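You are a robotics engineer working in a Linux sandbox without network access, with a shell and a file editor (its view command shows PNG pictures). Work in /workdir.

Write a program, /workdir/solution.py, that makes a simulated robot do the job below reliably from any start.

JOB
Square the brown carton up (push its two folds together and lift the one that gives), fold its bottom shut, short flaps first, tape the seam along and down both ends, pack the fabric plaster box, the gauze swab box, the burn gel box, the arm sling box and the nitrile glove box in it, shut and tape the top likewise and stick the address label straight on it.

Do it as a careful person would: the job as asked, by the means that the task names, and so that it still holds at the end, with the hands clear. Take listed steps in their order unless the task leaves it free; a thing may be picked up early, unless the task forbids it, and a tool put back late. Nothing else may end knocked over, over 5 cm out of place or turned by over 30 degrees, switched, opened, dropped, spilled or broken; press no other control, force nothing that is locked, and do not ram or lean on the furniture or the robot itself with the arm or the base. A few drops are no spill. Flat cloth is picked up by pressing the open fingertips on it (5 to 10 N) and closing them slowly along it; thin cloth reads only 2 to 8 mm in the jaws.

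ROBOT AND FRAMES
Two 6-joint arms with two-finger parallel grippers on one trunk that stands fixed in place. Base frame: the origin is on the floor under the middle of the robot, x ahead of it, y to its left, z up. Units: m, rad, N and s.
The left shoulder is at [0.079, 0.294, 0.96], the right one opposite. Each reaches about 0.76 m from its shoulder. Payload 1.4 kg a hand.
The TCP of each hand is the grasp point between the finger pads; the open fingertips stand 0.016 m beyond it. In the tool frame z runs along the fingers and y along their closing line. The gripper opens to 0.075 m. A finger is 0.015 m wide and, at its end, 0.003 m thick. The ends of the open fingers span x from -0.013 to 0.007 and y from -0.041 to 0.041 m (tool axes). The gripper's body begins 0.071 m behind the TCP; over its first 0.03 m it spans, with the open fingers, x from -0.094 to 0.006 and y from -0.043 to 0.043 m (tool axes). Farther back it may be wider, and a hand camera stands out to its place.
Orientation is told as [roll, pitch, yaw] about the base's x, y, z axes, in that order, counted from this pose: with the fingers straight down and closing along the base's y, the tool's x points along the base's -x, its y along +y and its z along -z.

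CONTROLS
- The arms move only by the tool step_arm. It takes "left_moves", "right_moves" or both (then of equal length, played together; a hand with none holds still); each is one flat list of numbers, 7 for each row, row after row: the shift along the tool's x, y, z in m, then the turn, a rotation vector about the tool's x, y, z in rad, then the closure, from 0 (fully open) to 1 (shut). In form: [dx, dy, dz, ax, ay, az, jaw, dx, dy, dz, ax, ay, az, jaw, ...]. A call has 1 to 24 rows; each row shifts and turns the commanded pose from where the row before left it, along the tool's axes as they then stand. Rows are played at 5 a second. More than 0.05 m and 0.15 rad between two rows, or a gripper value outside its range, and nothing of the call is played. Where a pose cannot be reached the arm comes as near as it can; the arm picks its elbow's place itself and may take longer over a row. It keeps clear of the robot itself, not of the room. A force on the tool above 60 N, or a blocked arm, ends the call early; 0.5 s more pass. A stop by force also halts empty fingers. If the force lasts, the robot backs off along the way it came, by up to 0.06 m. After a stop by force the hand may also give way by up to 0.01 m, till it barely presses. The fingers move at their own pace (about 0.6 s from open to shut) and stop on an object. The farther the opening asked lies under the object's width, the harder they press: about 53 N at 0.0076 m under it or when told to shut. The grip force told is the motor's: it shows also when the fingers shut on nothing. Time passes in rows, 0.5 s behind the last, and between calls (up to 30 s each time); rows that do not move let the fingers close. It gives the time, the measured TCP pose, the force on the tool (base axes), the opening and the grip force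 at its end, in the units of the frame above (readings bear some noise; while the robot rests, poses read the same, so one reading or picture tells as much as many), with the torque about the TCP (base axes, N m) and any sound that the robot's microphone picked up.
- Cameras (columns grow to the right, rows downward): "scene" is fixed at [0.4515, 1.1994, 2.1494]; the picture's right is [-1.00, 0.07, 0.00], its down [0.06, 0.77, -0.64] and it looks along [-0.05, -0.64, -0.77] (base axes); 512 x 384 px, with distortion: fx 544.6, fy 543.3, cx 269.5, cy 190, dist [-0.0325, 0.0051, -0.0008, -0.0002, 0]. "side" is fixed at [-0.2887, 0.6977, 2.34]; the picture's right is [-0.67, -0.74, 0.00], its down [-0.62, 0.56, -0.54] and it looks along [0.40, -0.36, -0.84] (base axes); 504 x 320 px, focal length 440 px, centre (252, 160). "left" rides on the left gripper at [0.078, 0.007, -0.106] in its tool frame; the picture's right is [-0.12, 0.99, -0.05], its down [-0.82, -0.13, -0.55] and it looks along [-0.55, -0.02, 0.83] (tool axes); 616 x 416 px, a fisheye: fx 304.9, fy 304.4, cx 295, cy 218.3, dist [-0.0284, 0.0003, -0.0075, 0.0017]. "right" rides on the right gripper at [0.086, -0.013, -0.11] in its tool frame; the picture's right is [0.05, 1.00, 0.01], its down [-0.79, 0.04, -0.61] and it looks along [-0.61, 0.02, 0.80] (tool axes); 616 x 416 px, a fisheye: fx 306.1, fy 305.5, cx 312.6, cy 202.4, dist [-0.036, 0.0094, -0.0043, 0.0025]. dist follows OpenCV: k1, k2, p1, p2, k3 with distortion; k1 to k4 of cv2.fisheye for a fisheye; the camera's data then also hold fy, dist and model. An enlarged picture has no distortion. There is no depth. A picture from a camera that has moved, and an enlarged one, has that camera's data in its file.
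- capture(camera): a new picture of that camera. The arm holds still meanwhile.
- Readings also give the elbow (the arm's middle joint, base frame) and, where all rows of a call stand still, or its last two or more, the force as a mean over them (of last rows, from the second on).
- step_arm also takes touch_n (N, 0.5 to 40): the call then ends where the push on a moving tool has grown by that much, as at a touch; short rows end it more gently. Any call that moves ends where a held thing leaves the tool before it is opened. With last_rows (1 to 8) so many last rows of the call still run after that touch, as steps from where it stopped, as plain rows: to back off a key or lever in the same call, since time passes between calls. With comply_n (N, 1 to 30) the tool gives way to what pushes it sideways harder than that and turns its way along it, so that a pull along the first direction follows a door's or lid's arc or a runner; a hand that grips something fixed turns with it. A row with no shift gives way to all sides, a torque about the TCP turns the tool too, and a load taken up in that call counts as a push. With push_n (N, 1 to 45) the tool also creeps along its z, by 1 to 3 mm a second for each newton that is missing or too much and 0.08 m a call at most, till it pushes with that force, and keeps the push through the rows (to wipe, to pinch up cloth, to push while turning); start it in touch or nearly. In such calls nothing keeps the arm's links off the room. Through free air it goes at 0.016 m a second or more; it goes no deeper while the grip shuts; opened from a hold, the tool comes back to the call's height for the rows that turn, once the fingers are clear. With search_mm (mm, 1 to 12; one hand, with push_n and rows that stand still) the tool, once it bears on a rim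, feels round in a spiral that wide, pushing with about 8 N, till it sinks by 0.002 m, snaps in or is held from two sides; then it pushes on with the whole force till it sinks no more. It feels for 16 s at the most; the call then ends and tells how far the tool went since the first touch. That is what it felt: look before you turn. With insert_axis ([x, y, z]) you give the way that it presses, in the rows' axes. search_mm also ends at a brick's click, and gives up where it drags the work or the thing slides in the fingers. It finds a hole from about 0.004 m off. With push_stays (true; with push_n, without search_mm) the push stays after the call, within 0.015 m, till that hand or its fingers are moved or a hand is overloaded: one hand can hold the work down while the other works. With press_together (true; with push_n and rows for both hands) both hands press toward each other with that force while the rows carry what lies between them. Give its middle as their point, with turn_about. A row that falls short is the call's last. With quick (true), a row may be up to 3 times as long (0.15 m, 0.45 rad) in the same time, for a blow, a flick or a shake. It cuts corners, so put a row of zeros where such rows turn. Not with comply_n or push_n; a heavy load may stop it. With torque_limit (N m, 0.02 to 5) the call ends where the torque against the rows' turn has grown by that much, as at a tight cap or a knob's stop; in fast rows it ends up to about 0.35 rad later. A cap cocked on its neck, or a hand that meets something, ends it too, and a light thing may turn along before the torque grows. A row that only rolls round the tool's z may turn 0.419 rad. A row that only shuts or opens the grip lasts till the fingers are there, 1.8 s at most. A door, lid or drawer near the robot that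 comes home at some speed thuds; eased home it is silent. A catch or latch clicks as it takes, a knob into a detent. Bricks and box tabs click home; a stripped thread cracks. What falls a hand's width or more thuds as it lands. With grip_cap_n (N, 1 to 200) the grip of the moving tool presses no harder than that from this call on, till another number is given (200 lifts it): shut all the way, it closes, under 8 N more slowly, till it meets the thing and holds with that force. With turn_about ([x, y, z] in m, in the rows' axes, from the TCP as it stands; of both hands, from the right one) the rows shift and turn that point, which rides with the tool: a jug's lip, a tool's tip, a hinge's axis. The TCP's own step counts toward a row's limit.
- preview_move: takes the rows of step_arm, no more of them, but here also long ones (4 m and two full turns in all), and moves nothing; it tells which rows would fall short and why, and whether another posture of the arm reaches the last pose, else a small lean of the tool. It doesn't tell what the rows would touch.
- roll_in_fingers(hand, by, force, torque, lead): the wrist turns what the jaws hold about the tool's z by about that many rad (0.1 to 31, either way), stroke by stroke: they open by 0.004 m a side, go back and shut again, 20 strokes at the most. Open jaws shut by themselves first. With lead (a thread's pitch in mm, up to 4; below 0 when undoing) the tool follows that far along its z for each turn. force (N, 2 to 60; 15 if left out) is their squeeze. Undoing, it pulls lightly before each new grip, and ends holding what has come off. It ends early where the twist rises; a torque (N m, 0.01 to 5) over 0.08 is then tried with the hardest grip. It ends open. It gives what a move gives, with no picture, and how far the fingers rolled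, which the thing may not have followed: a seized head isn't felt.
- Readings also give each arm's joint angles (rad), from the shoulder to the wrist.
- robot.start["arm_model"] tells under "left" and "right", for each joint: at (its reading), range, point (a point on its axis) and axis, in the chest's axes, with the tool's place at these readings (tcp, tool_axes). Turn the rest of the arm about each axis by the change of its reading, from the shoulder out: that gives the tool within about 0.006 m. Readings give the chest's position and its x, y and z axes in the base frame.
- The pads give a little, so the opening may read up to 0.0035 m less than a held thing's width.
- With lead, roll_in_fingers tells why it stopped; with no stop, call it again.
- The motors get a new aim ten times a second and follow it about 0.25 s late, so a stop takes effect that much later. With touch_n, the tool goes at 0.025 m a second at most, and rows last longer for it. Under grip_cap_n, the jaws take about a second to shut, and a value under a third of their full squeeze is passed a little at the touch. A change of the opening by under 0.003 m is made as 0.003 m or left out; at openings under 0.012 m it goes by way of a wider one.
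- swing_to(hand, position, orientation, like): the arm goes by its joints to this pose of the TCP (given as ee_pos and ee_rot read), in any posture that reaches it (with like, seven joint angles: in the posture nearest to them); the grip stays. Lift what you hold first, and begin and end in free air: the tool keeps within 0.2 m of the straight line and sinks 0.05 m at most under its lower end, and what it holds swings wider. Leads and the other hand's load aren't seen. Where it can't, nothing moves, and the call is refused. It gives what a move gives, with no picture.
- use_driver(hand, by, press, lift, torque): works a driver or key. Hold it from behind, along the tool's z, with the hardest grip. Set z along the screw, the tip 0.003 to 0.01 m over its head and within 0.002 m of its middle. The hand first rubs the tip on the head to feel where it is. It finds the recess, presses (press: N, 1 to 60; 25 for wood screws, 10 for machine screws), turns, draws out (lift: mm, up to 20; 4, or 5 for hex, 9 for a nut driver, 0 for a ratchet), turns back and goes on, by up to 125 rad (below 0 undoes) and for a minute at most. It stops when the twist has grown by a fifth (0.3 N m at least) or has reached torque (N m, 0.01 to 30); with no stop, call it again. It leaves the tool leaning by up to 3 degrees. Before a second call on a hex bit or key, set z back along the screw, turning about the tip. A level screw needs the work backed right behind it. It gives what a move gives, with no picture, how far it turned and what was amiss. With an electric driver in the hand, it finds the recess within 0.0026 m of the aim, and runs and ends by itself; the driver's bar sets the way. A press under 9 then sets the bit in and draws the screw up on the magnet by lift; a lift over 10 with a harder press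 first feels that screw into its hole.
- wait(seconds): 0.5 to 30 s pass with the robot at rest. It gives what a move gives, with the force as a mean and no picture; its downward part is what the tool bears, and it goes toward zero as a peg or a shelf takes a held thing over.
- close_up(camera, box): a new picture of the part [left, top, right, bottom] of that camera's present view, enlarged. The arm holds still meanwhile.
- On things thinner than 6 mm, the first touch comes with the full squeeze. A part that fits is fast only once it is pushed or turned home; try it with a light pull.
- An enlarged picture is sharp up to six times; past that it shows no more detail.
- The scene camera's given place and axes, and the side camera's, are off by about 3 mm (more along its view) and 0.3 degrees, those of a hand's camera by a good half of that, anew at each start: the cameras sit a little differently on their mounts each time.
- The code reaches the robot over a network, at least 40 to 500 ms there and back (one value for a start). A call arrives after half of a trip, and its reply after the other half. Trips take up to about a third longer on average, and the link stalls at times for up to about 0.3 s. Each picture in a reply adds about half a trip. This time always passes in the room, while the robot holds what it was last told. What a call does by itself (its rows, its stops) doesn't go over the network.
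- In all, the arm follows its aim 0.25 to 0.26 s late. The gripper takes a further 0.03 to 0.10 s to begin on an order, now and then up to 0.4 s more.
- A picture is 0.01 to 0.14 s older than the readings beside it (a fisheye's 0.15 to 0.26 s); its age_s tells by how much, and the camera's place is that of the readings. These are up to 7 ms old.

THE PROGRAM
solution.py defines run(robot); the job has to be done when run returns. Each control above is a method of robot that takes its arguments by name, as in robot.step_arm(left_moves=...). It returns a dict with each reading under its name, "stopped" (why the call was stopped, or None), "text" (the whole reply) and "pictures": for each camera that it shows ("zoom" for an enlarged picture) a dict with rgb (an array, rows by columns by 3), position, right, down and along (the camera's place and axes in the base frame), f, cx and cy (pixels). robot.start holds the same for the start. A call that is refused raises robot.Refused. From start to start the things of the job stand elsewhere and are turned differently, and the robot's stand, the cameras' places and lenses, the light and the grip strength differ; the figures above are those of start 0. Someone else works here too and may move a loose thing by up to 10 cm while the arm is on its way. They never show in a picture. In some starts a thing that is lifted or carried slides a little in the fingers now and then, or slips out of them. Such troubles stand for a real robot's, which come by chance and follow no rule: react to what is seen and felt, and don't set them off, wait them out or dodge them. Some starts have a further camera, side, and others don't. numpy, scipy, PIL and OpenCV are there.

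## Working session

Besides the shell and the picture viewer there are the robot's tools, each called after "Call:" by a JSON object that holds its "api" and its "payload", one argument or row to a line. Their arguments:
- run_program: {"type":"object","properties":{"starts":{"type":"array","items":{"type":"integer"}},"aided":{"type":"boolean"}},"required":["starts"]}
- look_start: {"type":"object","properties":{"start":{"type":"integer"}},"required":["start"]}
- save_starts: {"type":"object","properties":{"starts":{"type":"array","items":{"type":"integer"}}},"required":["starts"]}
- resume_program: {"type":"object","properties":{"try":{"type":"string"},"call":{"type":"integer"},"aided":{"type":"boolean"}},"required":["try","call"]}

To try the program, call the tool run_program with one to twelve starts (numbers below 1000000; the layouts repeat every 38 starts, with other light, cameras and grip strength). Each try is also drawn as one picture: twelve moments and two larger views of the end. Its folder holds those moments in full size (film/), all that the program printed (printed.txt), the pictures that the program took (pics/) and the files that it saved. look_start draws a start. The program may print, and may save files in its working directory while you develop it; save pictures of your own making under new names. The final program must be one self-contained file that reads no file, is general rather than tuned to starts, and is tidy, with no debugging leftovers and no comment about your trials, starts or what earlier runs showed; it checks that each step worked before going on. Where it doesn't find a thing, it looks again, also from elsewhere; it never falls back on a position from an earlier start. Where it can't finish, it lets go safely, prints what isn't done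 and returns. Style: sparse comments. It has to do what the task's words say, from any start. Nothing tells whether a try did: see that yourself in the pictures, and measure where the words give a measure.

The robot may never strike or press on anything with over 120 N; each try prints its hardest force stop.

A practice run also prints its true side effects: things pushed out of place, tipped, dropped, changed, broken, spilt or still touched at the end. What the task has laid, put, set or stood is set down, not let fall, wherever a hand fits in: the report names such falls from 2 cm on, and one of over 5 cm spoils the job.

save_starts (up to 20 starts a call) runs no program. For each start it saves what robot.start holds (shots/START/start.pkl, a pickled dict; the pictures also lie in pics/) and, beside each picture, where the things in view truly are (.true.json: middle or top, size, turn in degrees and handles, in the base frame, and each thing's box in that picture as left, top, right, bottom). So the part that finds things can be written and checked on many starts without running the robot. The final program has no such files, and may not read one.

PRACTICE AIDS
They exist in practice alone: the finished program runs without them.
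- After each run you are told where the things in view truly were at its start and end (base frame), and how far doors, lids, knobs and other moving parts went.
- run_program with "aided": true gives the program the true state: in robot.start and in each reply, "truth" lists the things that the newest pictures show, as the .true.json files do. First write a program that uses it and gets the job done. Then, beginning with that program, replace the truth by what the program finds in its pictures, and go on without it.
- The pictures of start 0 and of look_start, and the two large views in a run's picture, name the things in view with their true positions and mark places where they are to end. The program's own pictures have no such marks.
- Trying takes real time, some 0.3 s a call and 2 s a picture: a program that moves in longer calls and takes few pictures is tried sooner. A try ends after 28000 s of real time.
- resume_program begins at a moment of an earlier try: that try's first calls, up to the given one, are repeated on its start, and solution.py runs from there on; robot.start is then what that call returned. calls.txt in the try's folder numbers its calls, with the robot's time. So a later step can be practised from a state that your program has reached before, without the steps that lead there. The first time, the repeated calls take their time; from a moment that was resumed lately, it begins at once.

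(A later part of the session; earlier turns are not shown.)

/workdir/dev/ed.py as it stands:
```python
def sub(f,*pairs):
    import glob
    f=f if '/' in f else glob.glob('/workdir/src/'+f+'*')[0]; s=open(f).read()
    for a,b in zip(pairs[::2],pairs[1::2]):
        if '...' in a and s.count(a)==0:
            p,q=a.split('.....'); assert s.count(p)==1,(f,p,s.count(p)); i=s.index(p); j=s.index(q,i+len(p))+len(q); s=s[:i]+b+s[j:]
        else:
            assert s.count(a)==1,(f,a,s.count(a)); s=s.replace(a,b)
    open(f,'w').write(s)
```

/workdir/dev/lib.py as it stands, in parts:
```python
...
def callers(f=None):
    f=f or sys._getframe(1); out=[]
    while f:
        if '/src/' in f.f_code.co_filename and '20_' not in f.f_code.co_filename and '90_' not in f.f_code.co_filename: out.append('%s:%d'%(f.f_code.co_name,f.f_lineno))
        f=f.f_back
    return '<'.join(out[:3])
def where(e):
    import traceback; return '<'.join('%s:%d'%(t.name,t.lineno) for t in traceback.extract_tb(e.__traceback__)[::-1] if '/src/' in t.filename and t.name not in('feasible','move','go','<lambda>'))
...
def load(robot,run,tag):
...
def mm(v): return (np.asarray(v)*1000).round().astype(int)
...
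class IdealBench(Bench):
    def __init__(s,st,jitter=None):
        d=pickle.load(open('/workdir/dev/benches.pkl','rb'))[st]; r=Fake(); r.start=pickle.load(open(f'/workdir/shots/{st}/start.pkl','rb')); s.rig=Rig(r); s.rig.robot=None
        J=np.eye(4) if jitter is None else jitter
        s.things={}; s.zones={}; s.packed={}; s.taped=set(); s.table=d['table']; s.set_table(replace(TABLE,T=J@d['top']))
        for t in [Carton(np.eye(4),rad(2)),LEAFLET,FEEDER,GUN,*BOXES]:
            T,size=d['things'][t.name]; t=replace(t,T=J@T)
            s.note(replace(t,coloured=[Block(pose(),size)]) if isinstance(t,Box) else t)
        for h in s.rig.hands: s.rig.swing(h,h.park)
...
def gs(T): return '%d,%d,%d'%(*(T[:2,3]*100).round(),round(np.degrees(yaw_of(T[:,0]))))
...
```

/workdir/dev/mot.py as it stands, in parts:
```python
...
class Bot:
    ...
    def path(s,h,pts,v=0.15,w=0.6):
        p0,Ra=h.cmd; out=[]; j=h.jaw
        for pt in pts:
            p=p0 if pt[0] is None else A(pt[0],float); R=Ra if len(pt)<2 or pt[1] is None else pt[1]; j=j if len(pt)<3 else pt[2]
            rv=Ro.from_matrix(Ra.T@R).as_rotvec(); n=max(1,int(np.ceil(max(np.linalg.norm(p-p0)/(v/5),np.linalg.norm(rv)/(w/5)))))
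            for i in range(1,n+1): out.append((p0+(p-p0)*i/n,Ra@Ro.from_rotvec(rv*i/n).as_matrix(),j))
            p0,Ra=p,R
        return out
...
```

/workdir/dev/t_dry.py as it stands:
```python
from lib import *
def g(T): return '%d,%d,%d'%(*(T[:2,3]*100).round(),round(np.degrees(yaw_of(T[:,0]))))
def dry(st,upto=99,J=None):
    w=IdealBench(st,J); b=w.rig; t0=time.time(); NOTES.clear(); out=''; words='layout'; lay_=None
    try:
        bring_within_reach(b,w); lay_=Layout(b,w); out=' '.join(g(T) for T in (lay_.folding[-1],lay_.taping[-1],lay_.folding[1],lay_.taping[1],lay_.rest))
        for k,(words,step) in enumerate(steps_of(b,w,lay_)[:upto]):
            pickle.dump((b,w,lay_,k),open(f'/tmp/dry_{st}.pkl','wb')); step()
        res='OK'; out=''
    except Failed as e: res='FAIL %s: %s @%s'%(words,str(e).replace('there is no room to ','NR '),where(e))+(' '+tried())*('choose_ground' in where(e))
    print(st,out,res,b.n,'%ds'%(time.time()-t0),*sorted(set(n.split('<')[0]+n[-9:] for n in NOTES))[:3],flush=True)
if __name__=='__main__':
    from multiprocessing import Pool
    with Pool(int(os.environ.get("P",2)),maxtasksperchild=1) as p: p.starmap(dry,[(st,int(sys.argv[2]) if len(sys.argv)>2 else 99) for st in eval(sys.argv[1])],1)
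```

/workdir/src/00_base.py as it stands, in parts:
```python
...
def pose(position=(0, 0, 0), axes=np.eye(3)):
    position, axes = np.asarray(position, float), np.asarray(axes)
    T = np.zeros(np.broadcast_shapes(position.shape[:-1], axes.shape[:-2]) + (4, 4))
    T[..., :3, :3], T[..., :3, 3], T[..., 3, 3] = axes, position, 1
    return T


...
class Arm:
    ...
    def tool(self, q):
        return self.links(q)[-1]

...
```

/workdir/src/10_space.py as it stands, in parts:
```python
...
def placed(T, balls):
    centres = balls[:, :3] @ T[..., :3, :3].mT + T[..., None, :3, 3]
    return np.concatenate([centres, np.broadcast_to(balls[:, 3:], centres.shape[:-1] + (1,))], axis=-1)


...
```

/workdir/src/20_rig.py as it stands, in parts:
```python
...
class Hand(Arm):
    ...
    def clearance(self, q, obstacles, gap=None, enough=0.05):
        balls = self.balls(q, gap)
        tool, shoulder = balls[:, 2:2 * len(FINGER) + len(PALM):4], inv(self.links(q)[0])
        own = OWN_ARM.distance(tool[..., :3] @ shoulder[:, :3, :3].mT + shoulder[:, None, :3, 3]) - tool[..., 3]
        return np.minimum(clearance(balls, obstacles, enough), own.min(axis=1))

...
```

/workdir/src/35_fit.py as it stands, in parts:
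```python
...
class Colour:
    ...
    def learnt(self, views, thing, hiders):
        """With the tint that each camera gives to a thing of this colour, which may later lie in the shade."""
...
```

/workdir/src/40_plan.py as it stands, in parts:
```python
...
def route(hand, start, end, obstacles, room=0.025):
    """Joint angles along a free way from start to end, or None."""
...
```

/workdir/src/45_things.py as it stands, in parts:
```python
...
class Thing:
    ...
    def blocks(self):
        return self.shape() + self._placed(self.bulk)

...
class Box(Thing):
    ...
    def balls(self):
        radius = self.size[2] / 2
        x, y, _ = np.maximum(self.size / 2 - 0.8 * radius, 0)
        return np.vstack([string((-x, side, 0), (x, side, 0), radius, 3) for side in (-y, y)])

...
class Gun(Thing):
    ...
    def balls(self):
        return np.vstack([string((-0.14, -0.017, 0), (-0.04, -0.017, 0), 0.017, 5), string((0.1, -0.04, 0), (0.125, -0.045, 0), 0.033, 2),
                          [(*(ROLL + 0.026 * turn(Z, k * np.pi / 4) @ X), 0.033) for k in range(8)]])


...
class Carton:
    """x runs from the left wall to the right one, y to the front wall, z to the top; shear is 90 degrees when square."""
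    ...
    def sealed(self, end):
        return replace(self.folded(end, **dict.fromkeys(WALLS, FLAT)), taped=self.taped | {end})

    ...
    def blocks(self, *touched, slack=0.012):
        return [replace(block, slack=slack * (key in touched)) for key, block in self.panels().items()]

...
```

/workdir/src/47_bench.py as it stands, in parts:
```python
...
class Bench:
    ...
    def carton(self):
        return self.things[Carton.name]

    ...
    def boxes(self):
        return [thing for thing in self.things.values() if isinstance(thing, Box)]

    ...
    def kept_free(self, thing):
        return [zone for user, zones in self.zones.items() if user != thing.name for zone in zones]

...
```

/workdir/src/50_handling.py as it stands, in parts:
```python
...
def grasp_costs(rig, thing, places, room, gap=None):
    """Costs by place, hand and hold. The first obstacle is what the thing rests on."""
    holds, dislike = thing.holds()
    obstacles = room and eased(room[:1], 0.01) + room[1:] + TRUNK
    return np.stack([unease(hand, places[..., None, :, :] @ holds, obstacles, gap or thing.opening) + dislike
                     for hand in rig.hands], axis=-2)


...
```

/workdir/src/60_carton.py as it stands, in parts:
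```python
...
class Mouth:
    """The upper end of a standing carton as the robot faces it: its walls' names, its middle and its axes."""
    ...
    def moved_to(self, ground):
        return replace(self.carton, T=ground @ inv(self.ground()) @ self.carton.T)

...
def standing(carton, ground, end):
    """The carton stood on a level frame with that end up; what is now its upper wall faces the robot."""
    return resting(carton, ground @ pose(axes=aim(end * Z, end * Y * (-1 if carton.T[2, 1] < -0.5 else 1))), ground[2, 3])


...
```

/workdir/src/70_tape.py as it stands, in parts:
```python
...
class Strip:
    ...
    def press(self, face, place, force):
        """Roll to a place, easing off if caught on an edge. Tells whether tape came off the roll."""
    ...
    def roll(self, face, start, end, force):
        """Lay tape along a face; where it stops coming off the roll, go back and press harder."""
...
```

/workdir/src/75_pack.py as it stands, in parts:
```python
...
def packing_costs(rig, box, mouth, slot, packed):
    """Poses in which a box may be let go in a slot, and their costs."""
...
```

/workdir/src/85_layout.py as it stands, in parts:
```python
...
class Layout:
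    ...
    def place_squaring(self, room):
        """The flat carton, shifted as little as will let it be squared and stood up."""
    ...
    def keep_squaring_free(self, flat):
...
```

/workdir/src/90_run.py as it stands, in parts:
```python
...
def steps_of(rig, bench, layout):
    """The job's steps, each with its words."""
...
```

```bash
cd /workdir && cat > /tmp/e.py <<'E'
import sys; sys.path.insert(0,'dev')
from ed import sub
sub('70', "    def roll(self, face, start, end, force):.....        return False\n", '''    def roll(self, face, start, end, force, near=0.016):
        """Lay tape along a face till near an end; where it stops coming off the roll, go back and press harder."""
        place, self.laid, tries = start, start - 0.005, 0
        while tries < 4:
            if self.press(face, place, force + (0.7, 1.2, 0.7)[face] * tries):
                self.laid = place
            if end - self.laid < near:
                return True
            if place == end or place - self.laid > 0.028:
                tries += 1
                place = max(self.laid, start - 0.003 * tries)
            else:
                place = min(end, place + (0.006 if end - place < 0.04 else 0.009))
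        return False
''',
"strip.roll(1, 0.012 - HALF, -0.04, 6)", "strip.roll(1, 0.012 - HALF, -0.036, 6, 0.027)",
"strip.roll(1, -0.04, HALF - 0.011, 7)", "strip.roll(1, strip.laid + 0.005, HALF - 0.009, 7)")
E
python3 /tmp/e.py; cat > dev/t1.py <<'E'
from lib import *
import lib
for st in (12,16):
  b,w,lay,k=pickle.load(open(f'/tmp/dry_{st}.pkl','rb'))
  _r=route
  def r(hand,start,end,obs,room=0.025):
    way=_r(hand,start,end,obs,room)
    if way is None:
        print(st,callers(),start.round(2),end.round(2),mm(hand.tool(end)[:3,3]))
        for q in (start,end): print([ (i,mm(hand.clearance(q[None],[o])[0])) for i,o in enumerate(obs) if hand.clearance(q[None],[o])[0]<0.03],len(obs))
    return way
  lib.route=r
  try: steps_of(b,w,lay)[k][1]()
  except Failed as e: print(e,where(e))
  lib.route=_r
E
dev/py t1.py; grep -n "^LOW\|^HIGH" src/00_base.py; cat src/42_survey.py
```

```text
12 travel:142<hover:176<stand_up:184 [-0.9  -0.85  2.23  1.35 -0.16 -1.81] [-0.33 -0.09  2.86 -0.24 -1.07  0.89] [ 294 -209  900]
[] 33
[(11, np.int64(25)), (29, np.int64(29))] 33
the right arm finds no free way travel:155<hover:176<stand_up:184<stand:220
16 travel:142<hover:176<stand_up:184 [-0.9  -0.85  2.23  1.35 -0.16 -1.81] [ 1.35  0.85  1.43  0.08  1.07 -0.79] [329 162 907]
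[] 33
[(10, np.int64(24)), (29, np.int64(25))] 33
the right arm finds no free way travel:155<hover:176<stand_up:184<stand:220
188:LOW = vec(-2.58, -1.535, 0.035, -1.535, -1.535, -2.059)
189:HIGH = vec(2.58, 2.059, 3.054, 1.535, 1.535, 2.059)


# ---------------------------------------------------------------- looking around

# x, y (towards the hand's own side), z, roll, pitch, yaw of the left hand; the right one mirrors them
OUTLOOKS = ((0.34, 0.33, 0.96, 0.5, -0.03, 0.2), (0.38, 0.30, 0.93, -0.15, -0.1, -1.3),
            (0.30, 0.22, 0.99, -0.5, -0.1, 0.2), (0.42, 0.22, 0.98, 0.3, -0.5, -0.7),
            (0.38, 0.25, 0.93, -0.1, 0.0, 1.2), (0.38, 0.02, 0.98, -0.2, -0.2, -0.1),
            (0.36, -0.10, 0.95, -0.6, -0.3, 0.2), (0.33, 0.05, 0.92, 0.4, -0.2, -1.5),
            (0.28, 0.15, 0.93, 0.1, 0.1, -0.3))
NEAREST_WALL = Block(pose((0.5, -0.95, 1)), (3, 1, 2))


def choose_parking(rig, walls):
    """Poses beside the work that leave the scene camera the best view, and turn the hands' cameras to the work."""
    work = np.array(list(product(np.linspace(0.28, 0.62, 5), np.linspace(-0.5, 0.5, 11), (0.8,))))
    for hand in rig.hands:
        poses = []
        for bearing, out in product((1.0, 1.4, 0.6, 1.8, 0.2), (0.24, 0.16)):
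            T = pose(hand.base * (1, 1, 0) + turn(Z, bearing * hand.side) @ vec(out, 0, 1.02), facing(-Z, 0.7))
            cameras = T @ hand.mount
            askance = norm(cameras[:, :3, 2] - unit(work.mean(axis=0) - cameras[:, :3, 3]))
            poses.append(T[np.argmin(unease(hand, T, [], None) + 6 * askance ** 2)])
        poses = np.array(poses)
        balls = hand.balls(hand.joints(poses)[0], OPEN_WIDTH)
        hidden = [Cluster(own).hides(rig.fixed["scene"].T[:3, 3], work) @ (1 + 2 * (np.abs(work[:, 1]) < 0.25)) for own in balls]
        hand.park = poses[np.argmin(hidden + np.arange(len(poses)) - 1e4 * clearance(balls, walls + TRUNK, 0.035))]


def survey(rig):
    """Look at the bench from many sides and calibrate. Returns the views and the points found in them."""
    choose_parking(rig, [NEAREST_WALL])
    for hand in rig.hands:
        rig.swing(hand, hand.park)
    views = []
    for name in rig.fixed:
        views.append(rig.look(name))
        for y in (-0.35, 0, 0.35):
            views.append(rig.look(name, Block(pose((0.5, y, 0.8)), vec(0.5, 0.4, 0)).corners))
    for hand in rig.hands:
        lags = []
        for x, y, z, roll, pitch, yaw in OUTLOOKS:
            axes = Rotation.from_euler("xyz", (roll * hand.side, pitch, yaw * hand.side)).as_matrix() @ DOWN
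            T = pose((x, y * hand.side, z), axes)
            if rig.swing(hand, hand.tool(hand.joints(T)[0] + 0.03 * vec(1, 1, -1, 1, 1, 1) * (-1) ** len(lags))):
                rig.go(hand, T, speed=0.03, rest=2)
                views.append(rig.look(hand.name))
                views[-1].q = hand.q
                lags.append((hand.joints(hand.order)[0] - hand.q) * hand.heading)
        if len(lags) < 4:
            raise Failed("the %s arm cannot look around" % hand.name)
        hand.stiction = np.clip(np.mean(lags, axis=0), 0.4 * STICTION, 2 * STICTION)
        rig.swing(hand, hand.park)
    views = [view for view in views if view]
    return views, calibrate(rig, views)
```

```bash
cd /workdir && cat > /tmp/e.py <<'E'
import sys; sys.path.insert(0,'dev')
from ed import sub
sub('40', """zip(path, path[1:])])
    return None
""", """zip(path, path[1:])])
    return route(hand, start, end, obstacles, room / 2) if room > 0.01 else None
""")
E
python3 /tmp/e.py; sed -i 's/ s.taped=set();//' dev/lib.py; time dev/py t1.py; cat src/75_pack.py; cat > dev/t2.py <<'E'
from lib import *
import lib
np.set_printoptions(precision=0,suppress=True,linewidth=200)
b,w,lay,k=pickle.load(open(f'/tmp/dry_29.pkl','rb'))
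_f=fetch
def f(rig,bench,thing,then):
    print('then',then.min(axis=1),(then<100).sum(axis=1),np.nonzero(then<100)); return _f(rig,bench,thing,then)
lib.fetch=f
_l=lib.lay
def l(rig,bench,hand,place): print('lay',hand.name,hand.thing.name,gs(hand.thing.T),gs(place)); _l(rig,bench,hand,place)
lib.lay=l
print([(t.name[:5],gs(t.T)) for t in w.things.values()])
try: steps_of(b,w,lay)[k][1]()
except Failed as e: print(e,where(e))
E
dev/py t2.py
```

```text
# ---------------------------------------------------------------- packing

FLOOR = -0.0965
QUARTERS, ON_TOP = list(product((-1, 1), repeat=2)), (0, 0)


def slot_pose(box, mouth, slot, packed):
    """In a quarter of the carton's floor, or in the middle on top of the packed boxes."""
    along, out = slot
    up = FLOOR + box.size[2] / 2 + (0 if along else max(other.size[2] for other in packed))
    return pose(mouth.place(along * (box.size[0] / 2 + 0.009), out * 0.031 + 0.004, up), aim(Z, mouth.along))


def packing_costs(rig, box, mouth, slot, packed):
    """Poses in which a box may be let go in a slot, and their costs."""
    (along, out), place = slot, slot_pose(box, mouth, slot, packed)[:3, 3]
    if along:
        options = product([0], out * vec(0.05, 0.18, 0.3), (0, 0.007, 0.014, 0.03), (0, -0.15, 0.15))
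    else:
        options = product((0, -0.04, 0.04), (0, 0.15, 0.3), (0, 0.012), (0, -0.3, 0.3, FLAT))
    off, lean, lift, yaw = np.array(list(options)).T
    places = pose(place + np.outer(off, mouth.along) + np.outer(0.024 * np.abs(lean) + lift, Z),
                  turn(mouth.along, -lean) @ turn(Z, yaw) @ aim(Z, mouth.along))
    floor = Block(pose(mouth.place(up=FLOOR - 0.01)), vec(0.3, 0.3, 0.02))
    walls = [Block(block.T @ pose(0.02 * Y), block.size + 0.04 * Y, 0.005)
             for key, block in mouth.carton.panels().items() if key[1] != BOTTOM]
    costs = grasp_costs(rig, box, places, [floor, *walls, *eased([other.shape()[0] for other in packed], 0.015)], box.size[1] + 0.006)
    return places, costs + (5 * np.abs(lean) + 30 * np.abs(off) + 200 * lift + 20 * (lift > 0.02))[:, None, None]


def free_slots(bench):
    return [slot for slot in QUARTERS if slot not in bench.packed] or [ON_TOP]


def count_packed(bench, mouth):
    for box in bench.boxes:
        if np.all(np.abs(at(inv(mouth.ground()), box.T[:3, 3]))[:2] < (HALF_WIDTH, HALF)):
            places = {slot: slot_pose(box, mouth, slot, bench.packed.values()) for slot in free_slots(bench)}
            slot = min(places, key=lambda slot: norm((places[slot] - box.T)[:2, 3]))
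            bench.packed[slot] = replace(bench.things.pop(box.name), T=places[slot])


def pack_one(rig, bench):
    """Pack the box that goes in most easily; the widest ones come last."""
    mouth, plans = Mouth(bench.find(bench.carton)), []
    count_packed(bench, mouth)
    for box in bench.boxes:
        first = grasp_costs(rig, box, box.T, bench.room(box))
        for slot in free_slots(bench):
            places, costs = packing_costs(rig, box, mouth, slot, bench.packed.values())
            plans.append((np.min(np.minimum(first, HANDY) + costs) + 20 * (first.min() > 100) + 100 * box.size[1], box, places, costs))
    if plans:
        bring(rig, bench, *min(plans, key=lambda plan: plan[0])[1:])
        count_packed(bench, mouth)
[('carto', '49,-5,-50'), ('leafl', '64,16,14'), ('label', '51,48,14'), ('tape ', '44,-30,-60'), ('gauze', '72,-24,139')]
then [3. 1.] [12 60] (array([0, 0, 0, 0, 0, 0, 0, 0, 0, 0, 0, 0, 1, 1, 1, 1, 1, 1, 1, 1, 1, 1, 1, 1, 1, 1, 1, 1, 1, 1, 1, 1, 1, 1, 1, 1, 1, 1, 1, 1, 1, 1, 1, 1, 1, 1, 1, 1, 1, 1, 1, 1, 1, 1, 1, 1, 1, 1, 1, 1, 1, 1, 1, 1,
       1, 1, 1, 1, 1, 1, 1, 1]), array([41, 60, 61, 62, 63, 64, 72, 73, 74, 75, 76, 91,  5,  8,  9, 10, 11, 13, 14, 15, 16, 17, 19, 20, 21, 22, 23, 25, 26, 27, 28, 31, 32, 33, 34, 35, 42, 43, 44, 45, 46, 47, 53, 54, 56, 57, 58, 59,
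       62, 63, 64, 65, 67, 68, 69, 70, 71, 73, 74, 75, 76, 79, 80, 81, 82, 83, 90, 91, 92, 93, 94, 95]))
lay right tape gun 44,-30,-60 59,-35,15
the gauze swab box cannot be taken as needed fetch:156<bring:161<pack_one:55
real	1m31.802s
user	1m30.978s
sys	0m0.162s
```

```bash
cd /workdir && cat >> dev/t2.py <<'E'
print([(t.name[:5],gs(t.T)) for t in w.things.values()])
b,w,lay,k=pickle.load(open(f'/tmp/dry_29.pkl','rb'))
box=w.boxes[0]
for room in ([w.top],[w.top,*w.walls],w.room(box,GUN,Carton),w.room(box,GUN),w.room(box)):
    c=grasp_costs(b,box,box.T,room); print(c.min().round(1),(c<100).sum())
E
dev/py t2.py | tail -7; for d in runs/112_start*; do echo $d $(grep -c "SEE .* confirm:[0-9]*<take" $d/log.txt) $(grep -n "crack" $d/log.txt | cut -d: -f2) $(grep "confirm:[0-9]*<take\|^==" $d/log.txt | awk '/^==/{printf " %s:",$2; next}{printf "%s",substr($3,1,1)}' | sed 's/ [0-9]*: / /g; s/ [0-9]*: / /g; s/ [0-9]*: / /g'); done
```

```text
the gauze swab box cannot be taken as needed fetch:156<bring:161<pack_one:55
[('carto', '49,-5,-50'), ('leafl', '64,16,14'), ('label', '51,48,14'), ('tape ', '59,-35,15'), ('gauze', '52,-24,139')]
5.2 1
5.2 1
5.2 1
113.2 0
113.2 0
runs/112_start111 14 0:nf 1:t 7:t 10:n 11:f 12:b 13:aa 14:gg 17:t 18:l 20:t 21:
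runs/112_start77 3 77 SOUND crack 0:bbb
runs/112_start78 17 617 SOUND crack 0:abf 1:t 7:t 10:b 11:aa 12:nn 13:gg 14:ff 17:ttt
runs/112_start80 10 0:afg 1:t 7:t 10:n 11:f 12:g 13:bb 14:a 15:
runs/112_start82 14 0:g 1:t 7:tt 10:n 11:g 12:bb 13:ff 14:aa 17:tt
runs/112_start85 1 1:t 2:
runs/112_start87 7 0:nab 1:t 7:ttt
runs/112_start94 5 0:af 1:t 7:tt
```

```bash
cd /workdir; cat solution.py | head -60; for r in 113 114 115 116; do echo == $r; cat runs/${r}_*/printed.txt | cut -c1-330 | head -8; done
```

```text
import os,sys
for k in ("OMP_NUM_THREADS","OPENBLAS_NUM_THREADS"): os.environ[k]="1"
sys.path.insert(0,"/workdir/dev")
from main import *
def run(robot):
    b,w,lay=load(robot,'112_start%d'%here(),'0'); D=[]; R=np.random.default_rng(0)
    print([k for k in robot.preview_move(left_moves=[0]*7)][:8],[k for k in robot.close_up(camera='scene',box=[0,0,20,20])][:8])
    for i,box in enumerate(w.boxes):
        c=grasp_costs(b,box,box.T,w.room(box))
        if c.min()>100: continue
        k=least(c); h,hold=b.hands[k[0]],box.holds()[0][k[1]]
        make_way(b,b.other(h),w.room()); reach(b,h,box.T@hold,w.room(),box.opening); b.heard=''
        def jaw(gaps,cap=200,e=0): return b.call('step_arm',**{h.name+'_moves':[x for g in gaps for x in (0,0,e,0,0,0,1-g/75)]},grip_cap_n=cap)
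        g=box.size[1]*1e3
        for n in range(12):
            ph=(n*1.25)%3; cap=(5,1)[i%2]
            jaw([g+6+ph]*3); L=[jaw([0],cap,.0003*(-1)**n)]
            for _ in range(5): L.append(b.call('wait',seconds=.5))
            D.append((box.name[:6],cap,round(ph,2),[(r['t'],r[h.name+'_gripper_width']*1e3-g,r[h.name+'_finger_force'],r.get('heard')) for r in L]))
            if 'crack' in b.heard: break
            jaw([g+16]*2,cap)
        b.grip(h,box.opening); withdraw(b,h,w.room())
    pickle.dump(D,open('D.pkl','wb'))
    for n,cap,ph,L in D: print(n[:3],cap,ph,*['%.1f/%d%s'%(x,round(f),'!'*bool(s)) for t,x,f,s in L[:4]+L[-1:]])
== 113
nitril 44.5 0.045  c200:70-3f CRACK 44.1
burn g 32.3 0.032  c200:1-1-30-221-490-31-4b0-b320 CRACK 29.5
fabric 46.1 0.047  c7:692221-6443a290-99443f CRACK 45.3
gauze  51.5 0.051  c200:0-1-1-81-0-0-0-0-1-0 CRACK 47.9
== 114
big 6 6 6 6 6 6 6 5 6 6 6 6
big1 6 6 6 6 6 5 6 6 5 6 6 6
step2 0 0 0 0 0 0 0 0 0 0 0 0
step3 6 6 6 6 6 6 5 5 6 6 6 6
step4.5 6 6 6 5 5 6 6 6 6 5 6 6
step6 6 5 6 6 6 6 5 6 5 6 6 6
big moving 6 5 6 6 6 6 6 6 6 5 5 6
ramp moving 6 7 6 6 6 6 6 5 6 6 6 6
== 115
nitril 6/1.4 7/1.7 6/1.7 3/2.0 4/1.7 0/-0.1 CRACK
burn g 0/0.4 CRACK
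fabric 6/1.9 3/2.5 4/2.2 1/0.7 2/0.4 0/-0.5 CRACK
gauze  0/-0.2 CRACK
== 116
['stopped', 'text', 'every row is in reach', 'pictures'] ['stopped', 'text', '15.66 times; it has an f, cx and cy of its own', 'pictures']
nit 5 0.0 -1.0/8 -1.0/7 -1.0/7 -1.0/8 -1.0/7
nit 5 1.25 -1.6/7 -1.6/8 -1.6/8 -1.6/8 -1.6/7
nit 5 2.5 -1.9/7 -1.9/8 -1.9/8 -1.9/8 -1.9/8
nit 5 0.75 -1.9/6 -1.9/6 -1.9/6 -1.9/6 -1.9/6
nit 5 2.0 -2.2/8 -2.2/8 -2.2/8 -2.2/8 -2.2/8
nit 5 0.25 -2.5/8 -2.5/8 -2.5/8 -2.5/9 -2.5/8
nit 5 1.5 -2.2/3 -2.2/3 -2.2/3 -2.2/3 -2.2/3
```

```bash
cd /workdir && cat > /tmp/e.py <<'E'
import sys; sys.path.insert(0,'dev')
from ed import sub
sub('85', """        self.keep_squaring_free(self.place_squaring(self.fixed))
""", """        self.packing = Mouth(mouth.moved_to(self.folding[TOP]))
        bench.zones[Carton.name] += self.packing.carton.blocks()
        self.keep_squaring_free(self.place_squaring(self.fixed))
""",
'''        """Move the boxes that are in the way, as far as they can be moved now."""''', '''        """Move the boxes that are in the way or would be out of reach behind the carton, as far as they can be moved now."""''',
"""        mouth = Mouth(standing(Carton(pose()).sealed(BOTTOM), self.folding[TOP], TOP))
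""", "",
"""            if clearance(placed(box.T[None], box.balls()), bench.kept_free(box))[0] < 0.004:
                then = np.min([packing_costs(rig, box, mouth, slot""", """            if (clearance(placed(box.T[None], box.balls()), bench.kept_free(box))[0] < 0.004
                    or grasp_costs(rig, box, box.T, self.fixed + self.packing.carton.blocks()).min() > 100):
                then = np.min([packing_costs(rig, box, self.packing, slot""")
E
python3 /tmp/e.py; cat src/80_label.py; dev/py t_dry.py '[29,18]'
```

```text
# ---------------------------------------------------------------- the label

LABEL_PITCH = 0.35


def label_over(place, hold, up, back=0.0):
    """The tool's pose that holds the label over its place, far end down."""
    return shifted(turned(place @ hold, at(place, hold[:3, 3]), place[:3, 1], LABEL_PITCH), up * Z - back * place[:3, 0])


def pressing_pose(hand, bench, spots, obstacles=()):
    """One pose for shut fingertips that suits all the spots on the carton's top."""
    mouth, axes = Mouth(bench.carton), facing(-Z, 0.9)
    around = [*bench.room(Carton), *TRUNK, *mouth.carton.blocks(*mouth.flaps()), *obstacles]
    cost = sum(unease(hand, touching(spot, axes), around, 0) for spot in spots) + 3 * axes[:, 2, 2]
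    return feasible(axes[cost.argmin()], cost.min(), "press the label on")


def plan_label(rig, bench):
    """The hand, its hold, how far it bends the label's free end up, and the label's place: lengthwise in the middle of a long flap."""
    mouth, feeder = Mouth(bench.carton), bench.things[FEEDER.name]
    places = [pose(mouth.place(0, out), aim(Z, way * mouth.along)) for out, way in product((-0.039, 0.039), (-1, 1))]
    over = np.array([label_over(place, pose(-0.045 * X), 0.012) @ pose(0.045 * X) for place in places])
    pitches = vec(0.1, 0.25, 0.4, 0.55)
    bends = turned(pose(), -0.016 * X, Y, pitches)
    taking = sum(grasp_costs(rig, LABEL, feeder.T @ pose(off) @ bends, bench.room(FEEDER) + eased(feeder.blocks()[1:], 0.008))
                 for off in (0 * X, -0.035 * X, vec(-0.05, 0, 0.04))) / 3
    taking = np.where(taking > 33, 1e4, taking + 6 * pitches[:, None, None] ** 2)
    costs = grasp_costs(rig, LABEL, over, bench.room(), 0.008) + taking.min(axis=0)
    k, hand, hold = feasible(least(costs), costs.min(), "take the label")
    return rig.hands[hand], LABEL.holds()[0][hold], bends[taking[:, hand, hold].argmin()], places[k]


def take_label(rig, bench, hand, hold, bend):
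    feeder = bench.things[FEEDER.name]
    make_way(rig, rig.other(hand), bench.room())
    travel(rig, hand, feeder.T @ pose((-0.035, 0, 0.06)) @ bend @ hold, bench.room(), LABEL.opening)
    T = bench.confirm(feeder).T
    rig.go(hand, T @ pose(-0.035 * X) @ bend @ hold, T @ bend @ hold, speed=0.05)
    rig.settle(hand, 0.001)
    rig.grip(hand, 0)
    hand.carry(replace(LABEL, T=T), inv(T @ bend) @ hand.T)
    rig.go(hand, *T @ pose([(-0.015, 0, 0.012), (-0.05, 0, 0.04), (-0.055, 0, 0.08)]) @ bend @ hold, speed=0.025)


def stick_label(rig, bench):
    bench.find(bench.carton)
    hand, hold, bend, place = plan_label(rig, bench)
    other, own = rig.other(hand), inv(bench.carton.T) @ place
    take_label(rig, bench, hand, hold, bend)
    travel(rig, hand, label_over(place, hand.hold, 0.08, -0.017), bench.room())
    place, hold = bench.find(bench.carton).T @ own, hand.hold
    rig.go(hand, label_over(place, hold, 0.06, -0.017), speed=0.04)
    rig.settle(hand)
    rig.go(hand, *[label_over(place, hold, *step) for step in ((0.05, -0.017), (0.03, -0.006), (0.012, -0.001))], speed=0.02)
    hand.carry()
    spot = at(place, 0.02 * X)
    T = touching(spot, pressing_pose(other, bench, [spot], [hand.obstacle()]))
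    reach(rig, other, shifted(T, 0.015 * Z), bench.room(), 0, way=Z)
    rig.go(other, Aim(T, 0, -6 * Z), speed=0.03, rest=2)
    rig.grip(hand, 0.008)
    rig.go(hand, label_over(place, hold, 0.012, 0.015), label_over(place, hold, 0.015, 0.04), speed=0.02)
    withdraw(rig, hand, bench.room(), way=Z - place[:3, 0])
    rig.go(other, T, shifted(T, 0.015 * Z), speed=0.04)
    withdraw(rig, other, bench.room() + [hand.obstacle()], way=Z + place[:3, 0])
    bench.label = own


def press_label(rig, bench):
    """Dab the label down all over; wiping would drag the carton along."""
    place = bench.carton.T @ bench.label
    spots = at(place, [(x, y, 0) for x, y in ((0, 0), (-0.032, 0), (-0.036, 0.02), (-0.036, -0.02), (0.036, -0.02), (0.036, 0.02))])
    hand = min(rig.hands, key=lambda hand: norm(hand.base - place[:3, 3]))
    stand_clear(rig, bench)
    poses = touching(spots, pressing_pose(hand, bench, spots[2:]))
    reach(rig, hand, shifted(poses[0], 0.015 * Z), bench.room(), 0, way=Z)
    for T in poses:
        rig.go(hand, shifted(T, 0.012 * Z), T, *[Aim(T, 0, -9 * Z)] * 3, T, shifted(T, 0.012 * Z), speed=0.04)
    withdraw(rig, hand, bench.room(), way=Z)
    stand_clear(rig, bench)
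    place = bench.find(bench.carton).T @ bench.label
    label = bench.glance(replace(LABEL, T=shifted(place, 0.0015 * Z)))
    if not label or apart(label.T, place)[1] > rad(6):
        raise Failed("the label is not seen to lie straight on the carton")
29  OK 702 96s
18  OK 661 100s
```

```bash
cd /workdir
dev/sol ''; cat solution.py
```

```text
import ok
import os,sys
for k in ("OMP_NUM_THREADS","OPENBLAS_NUM_THREADS"): os.environ[k]="1"
sys.path.insert(0,"/workdir/dev")
from main import *
def run(robot): main(robot,)
```

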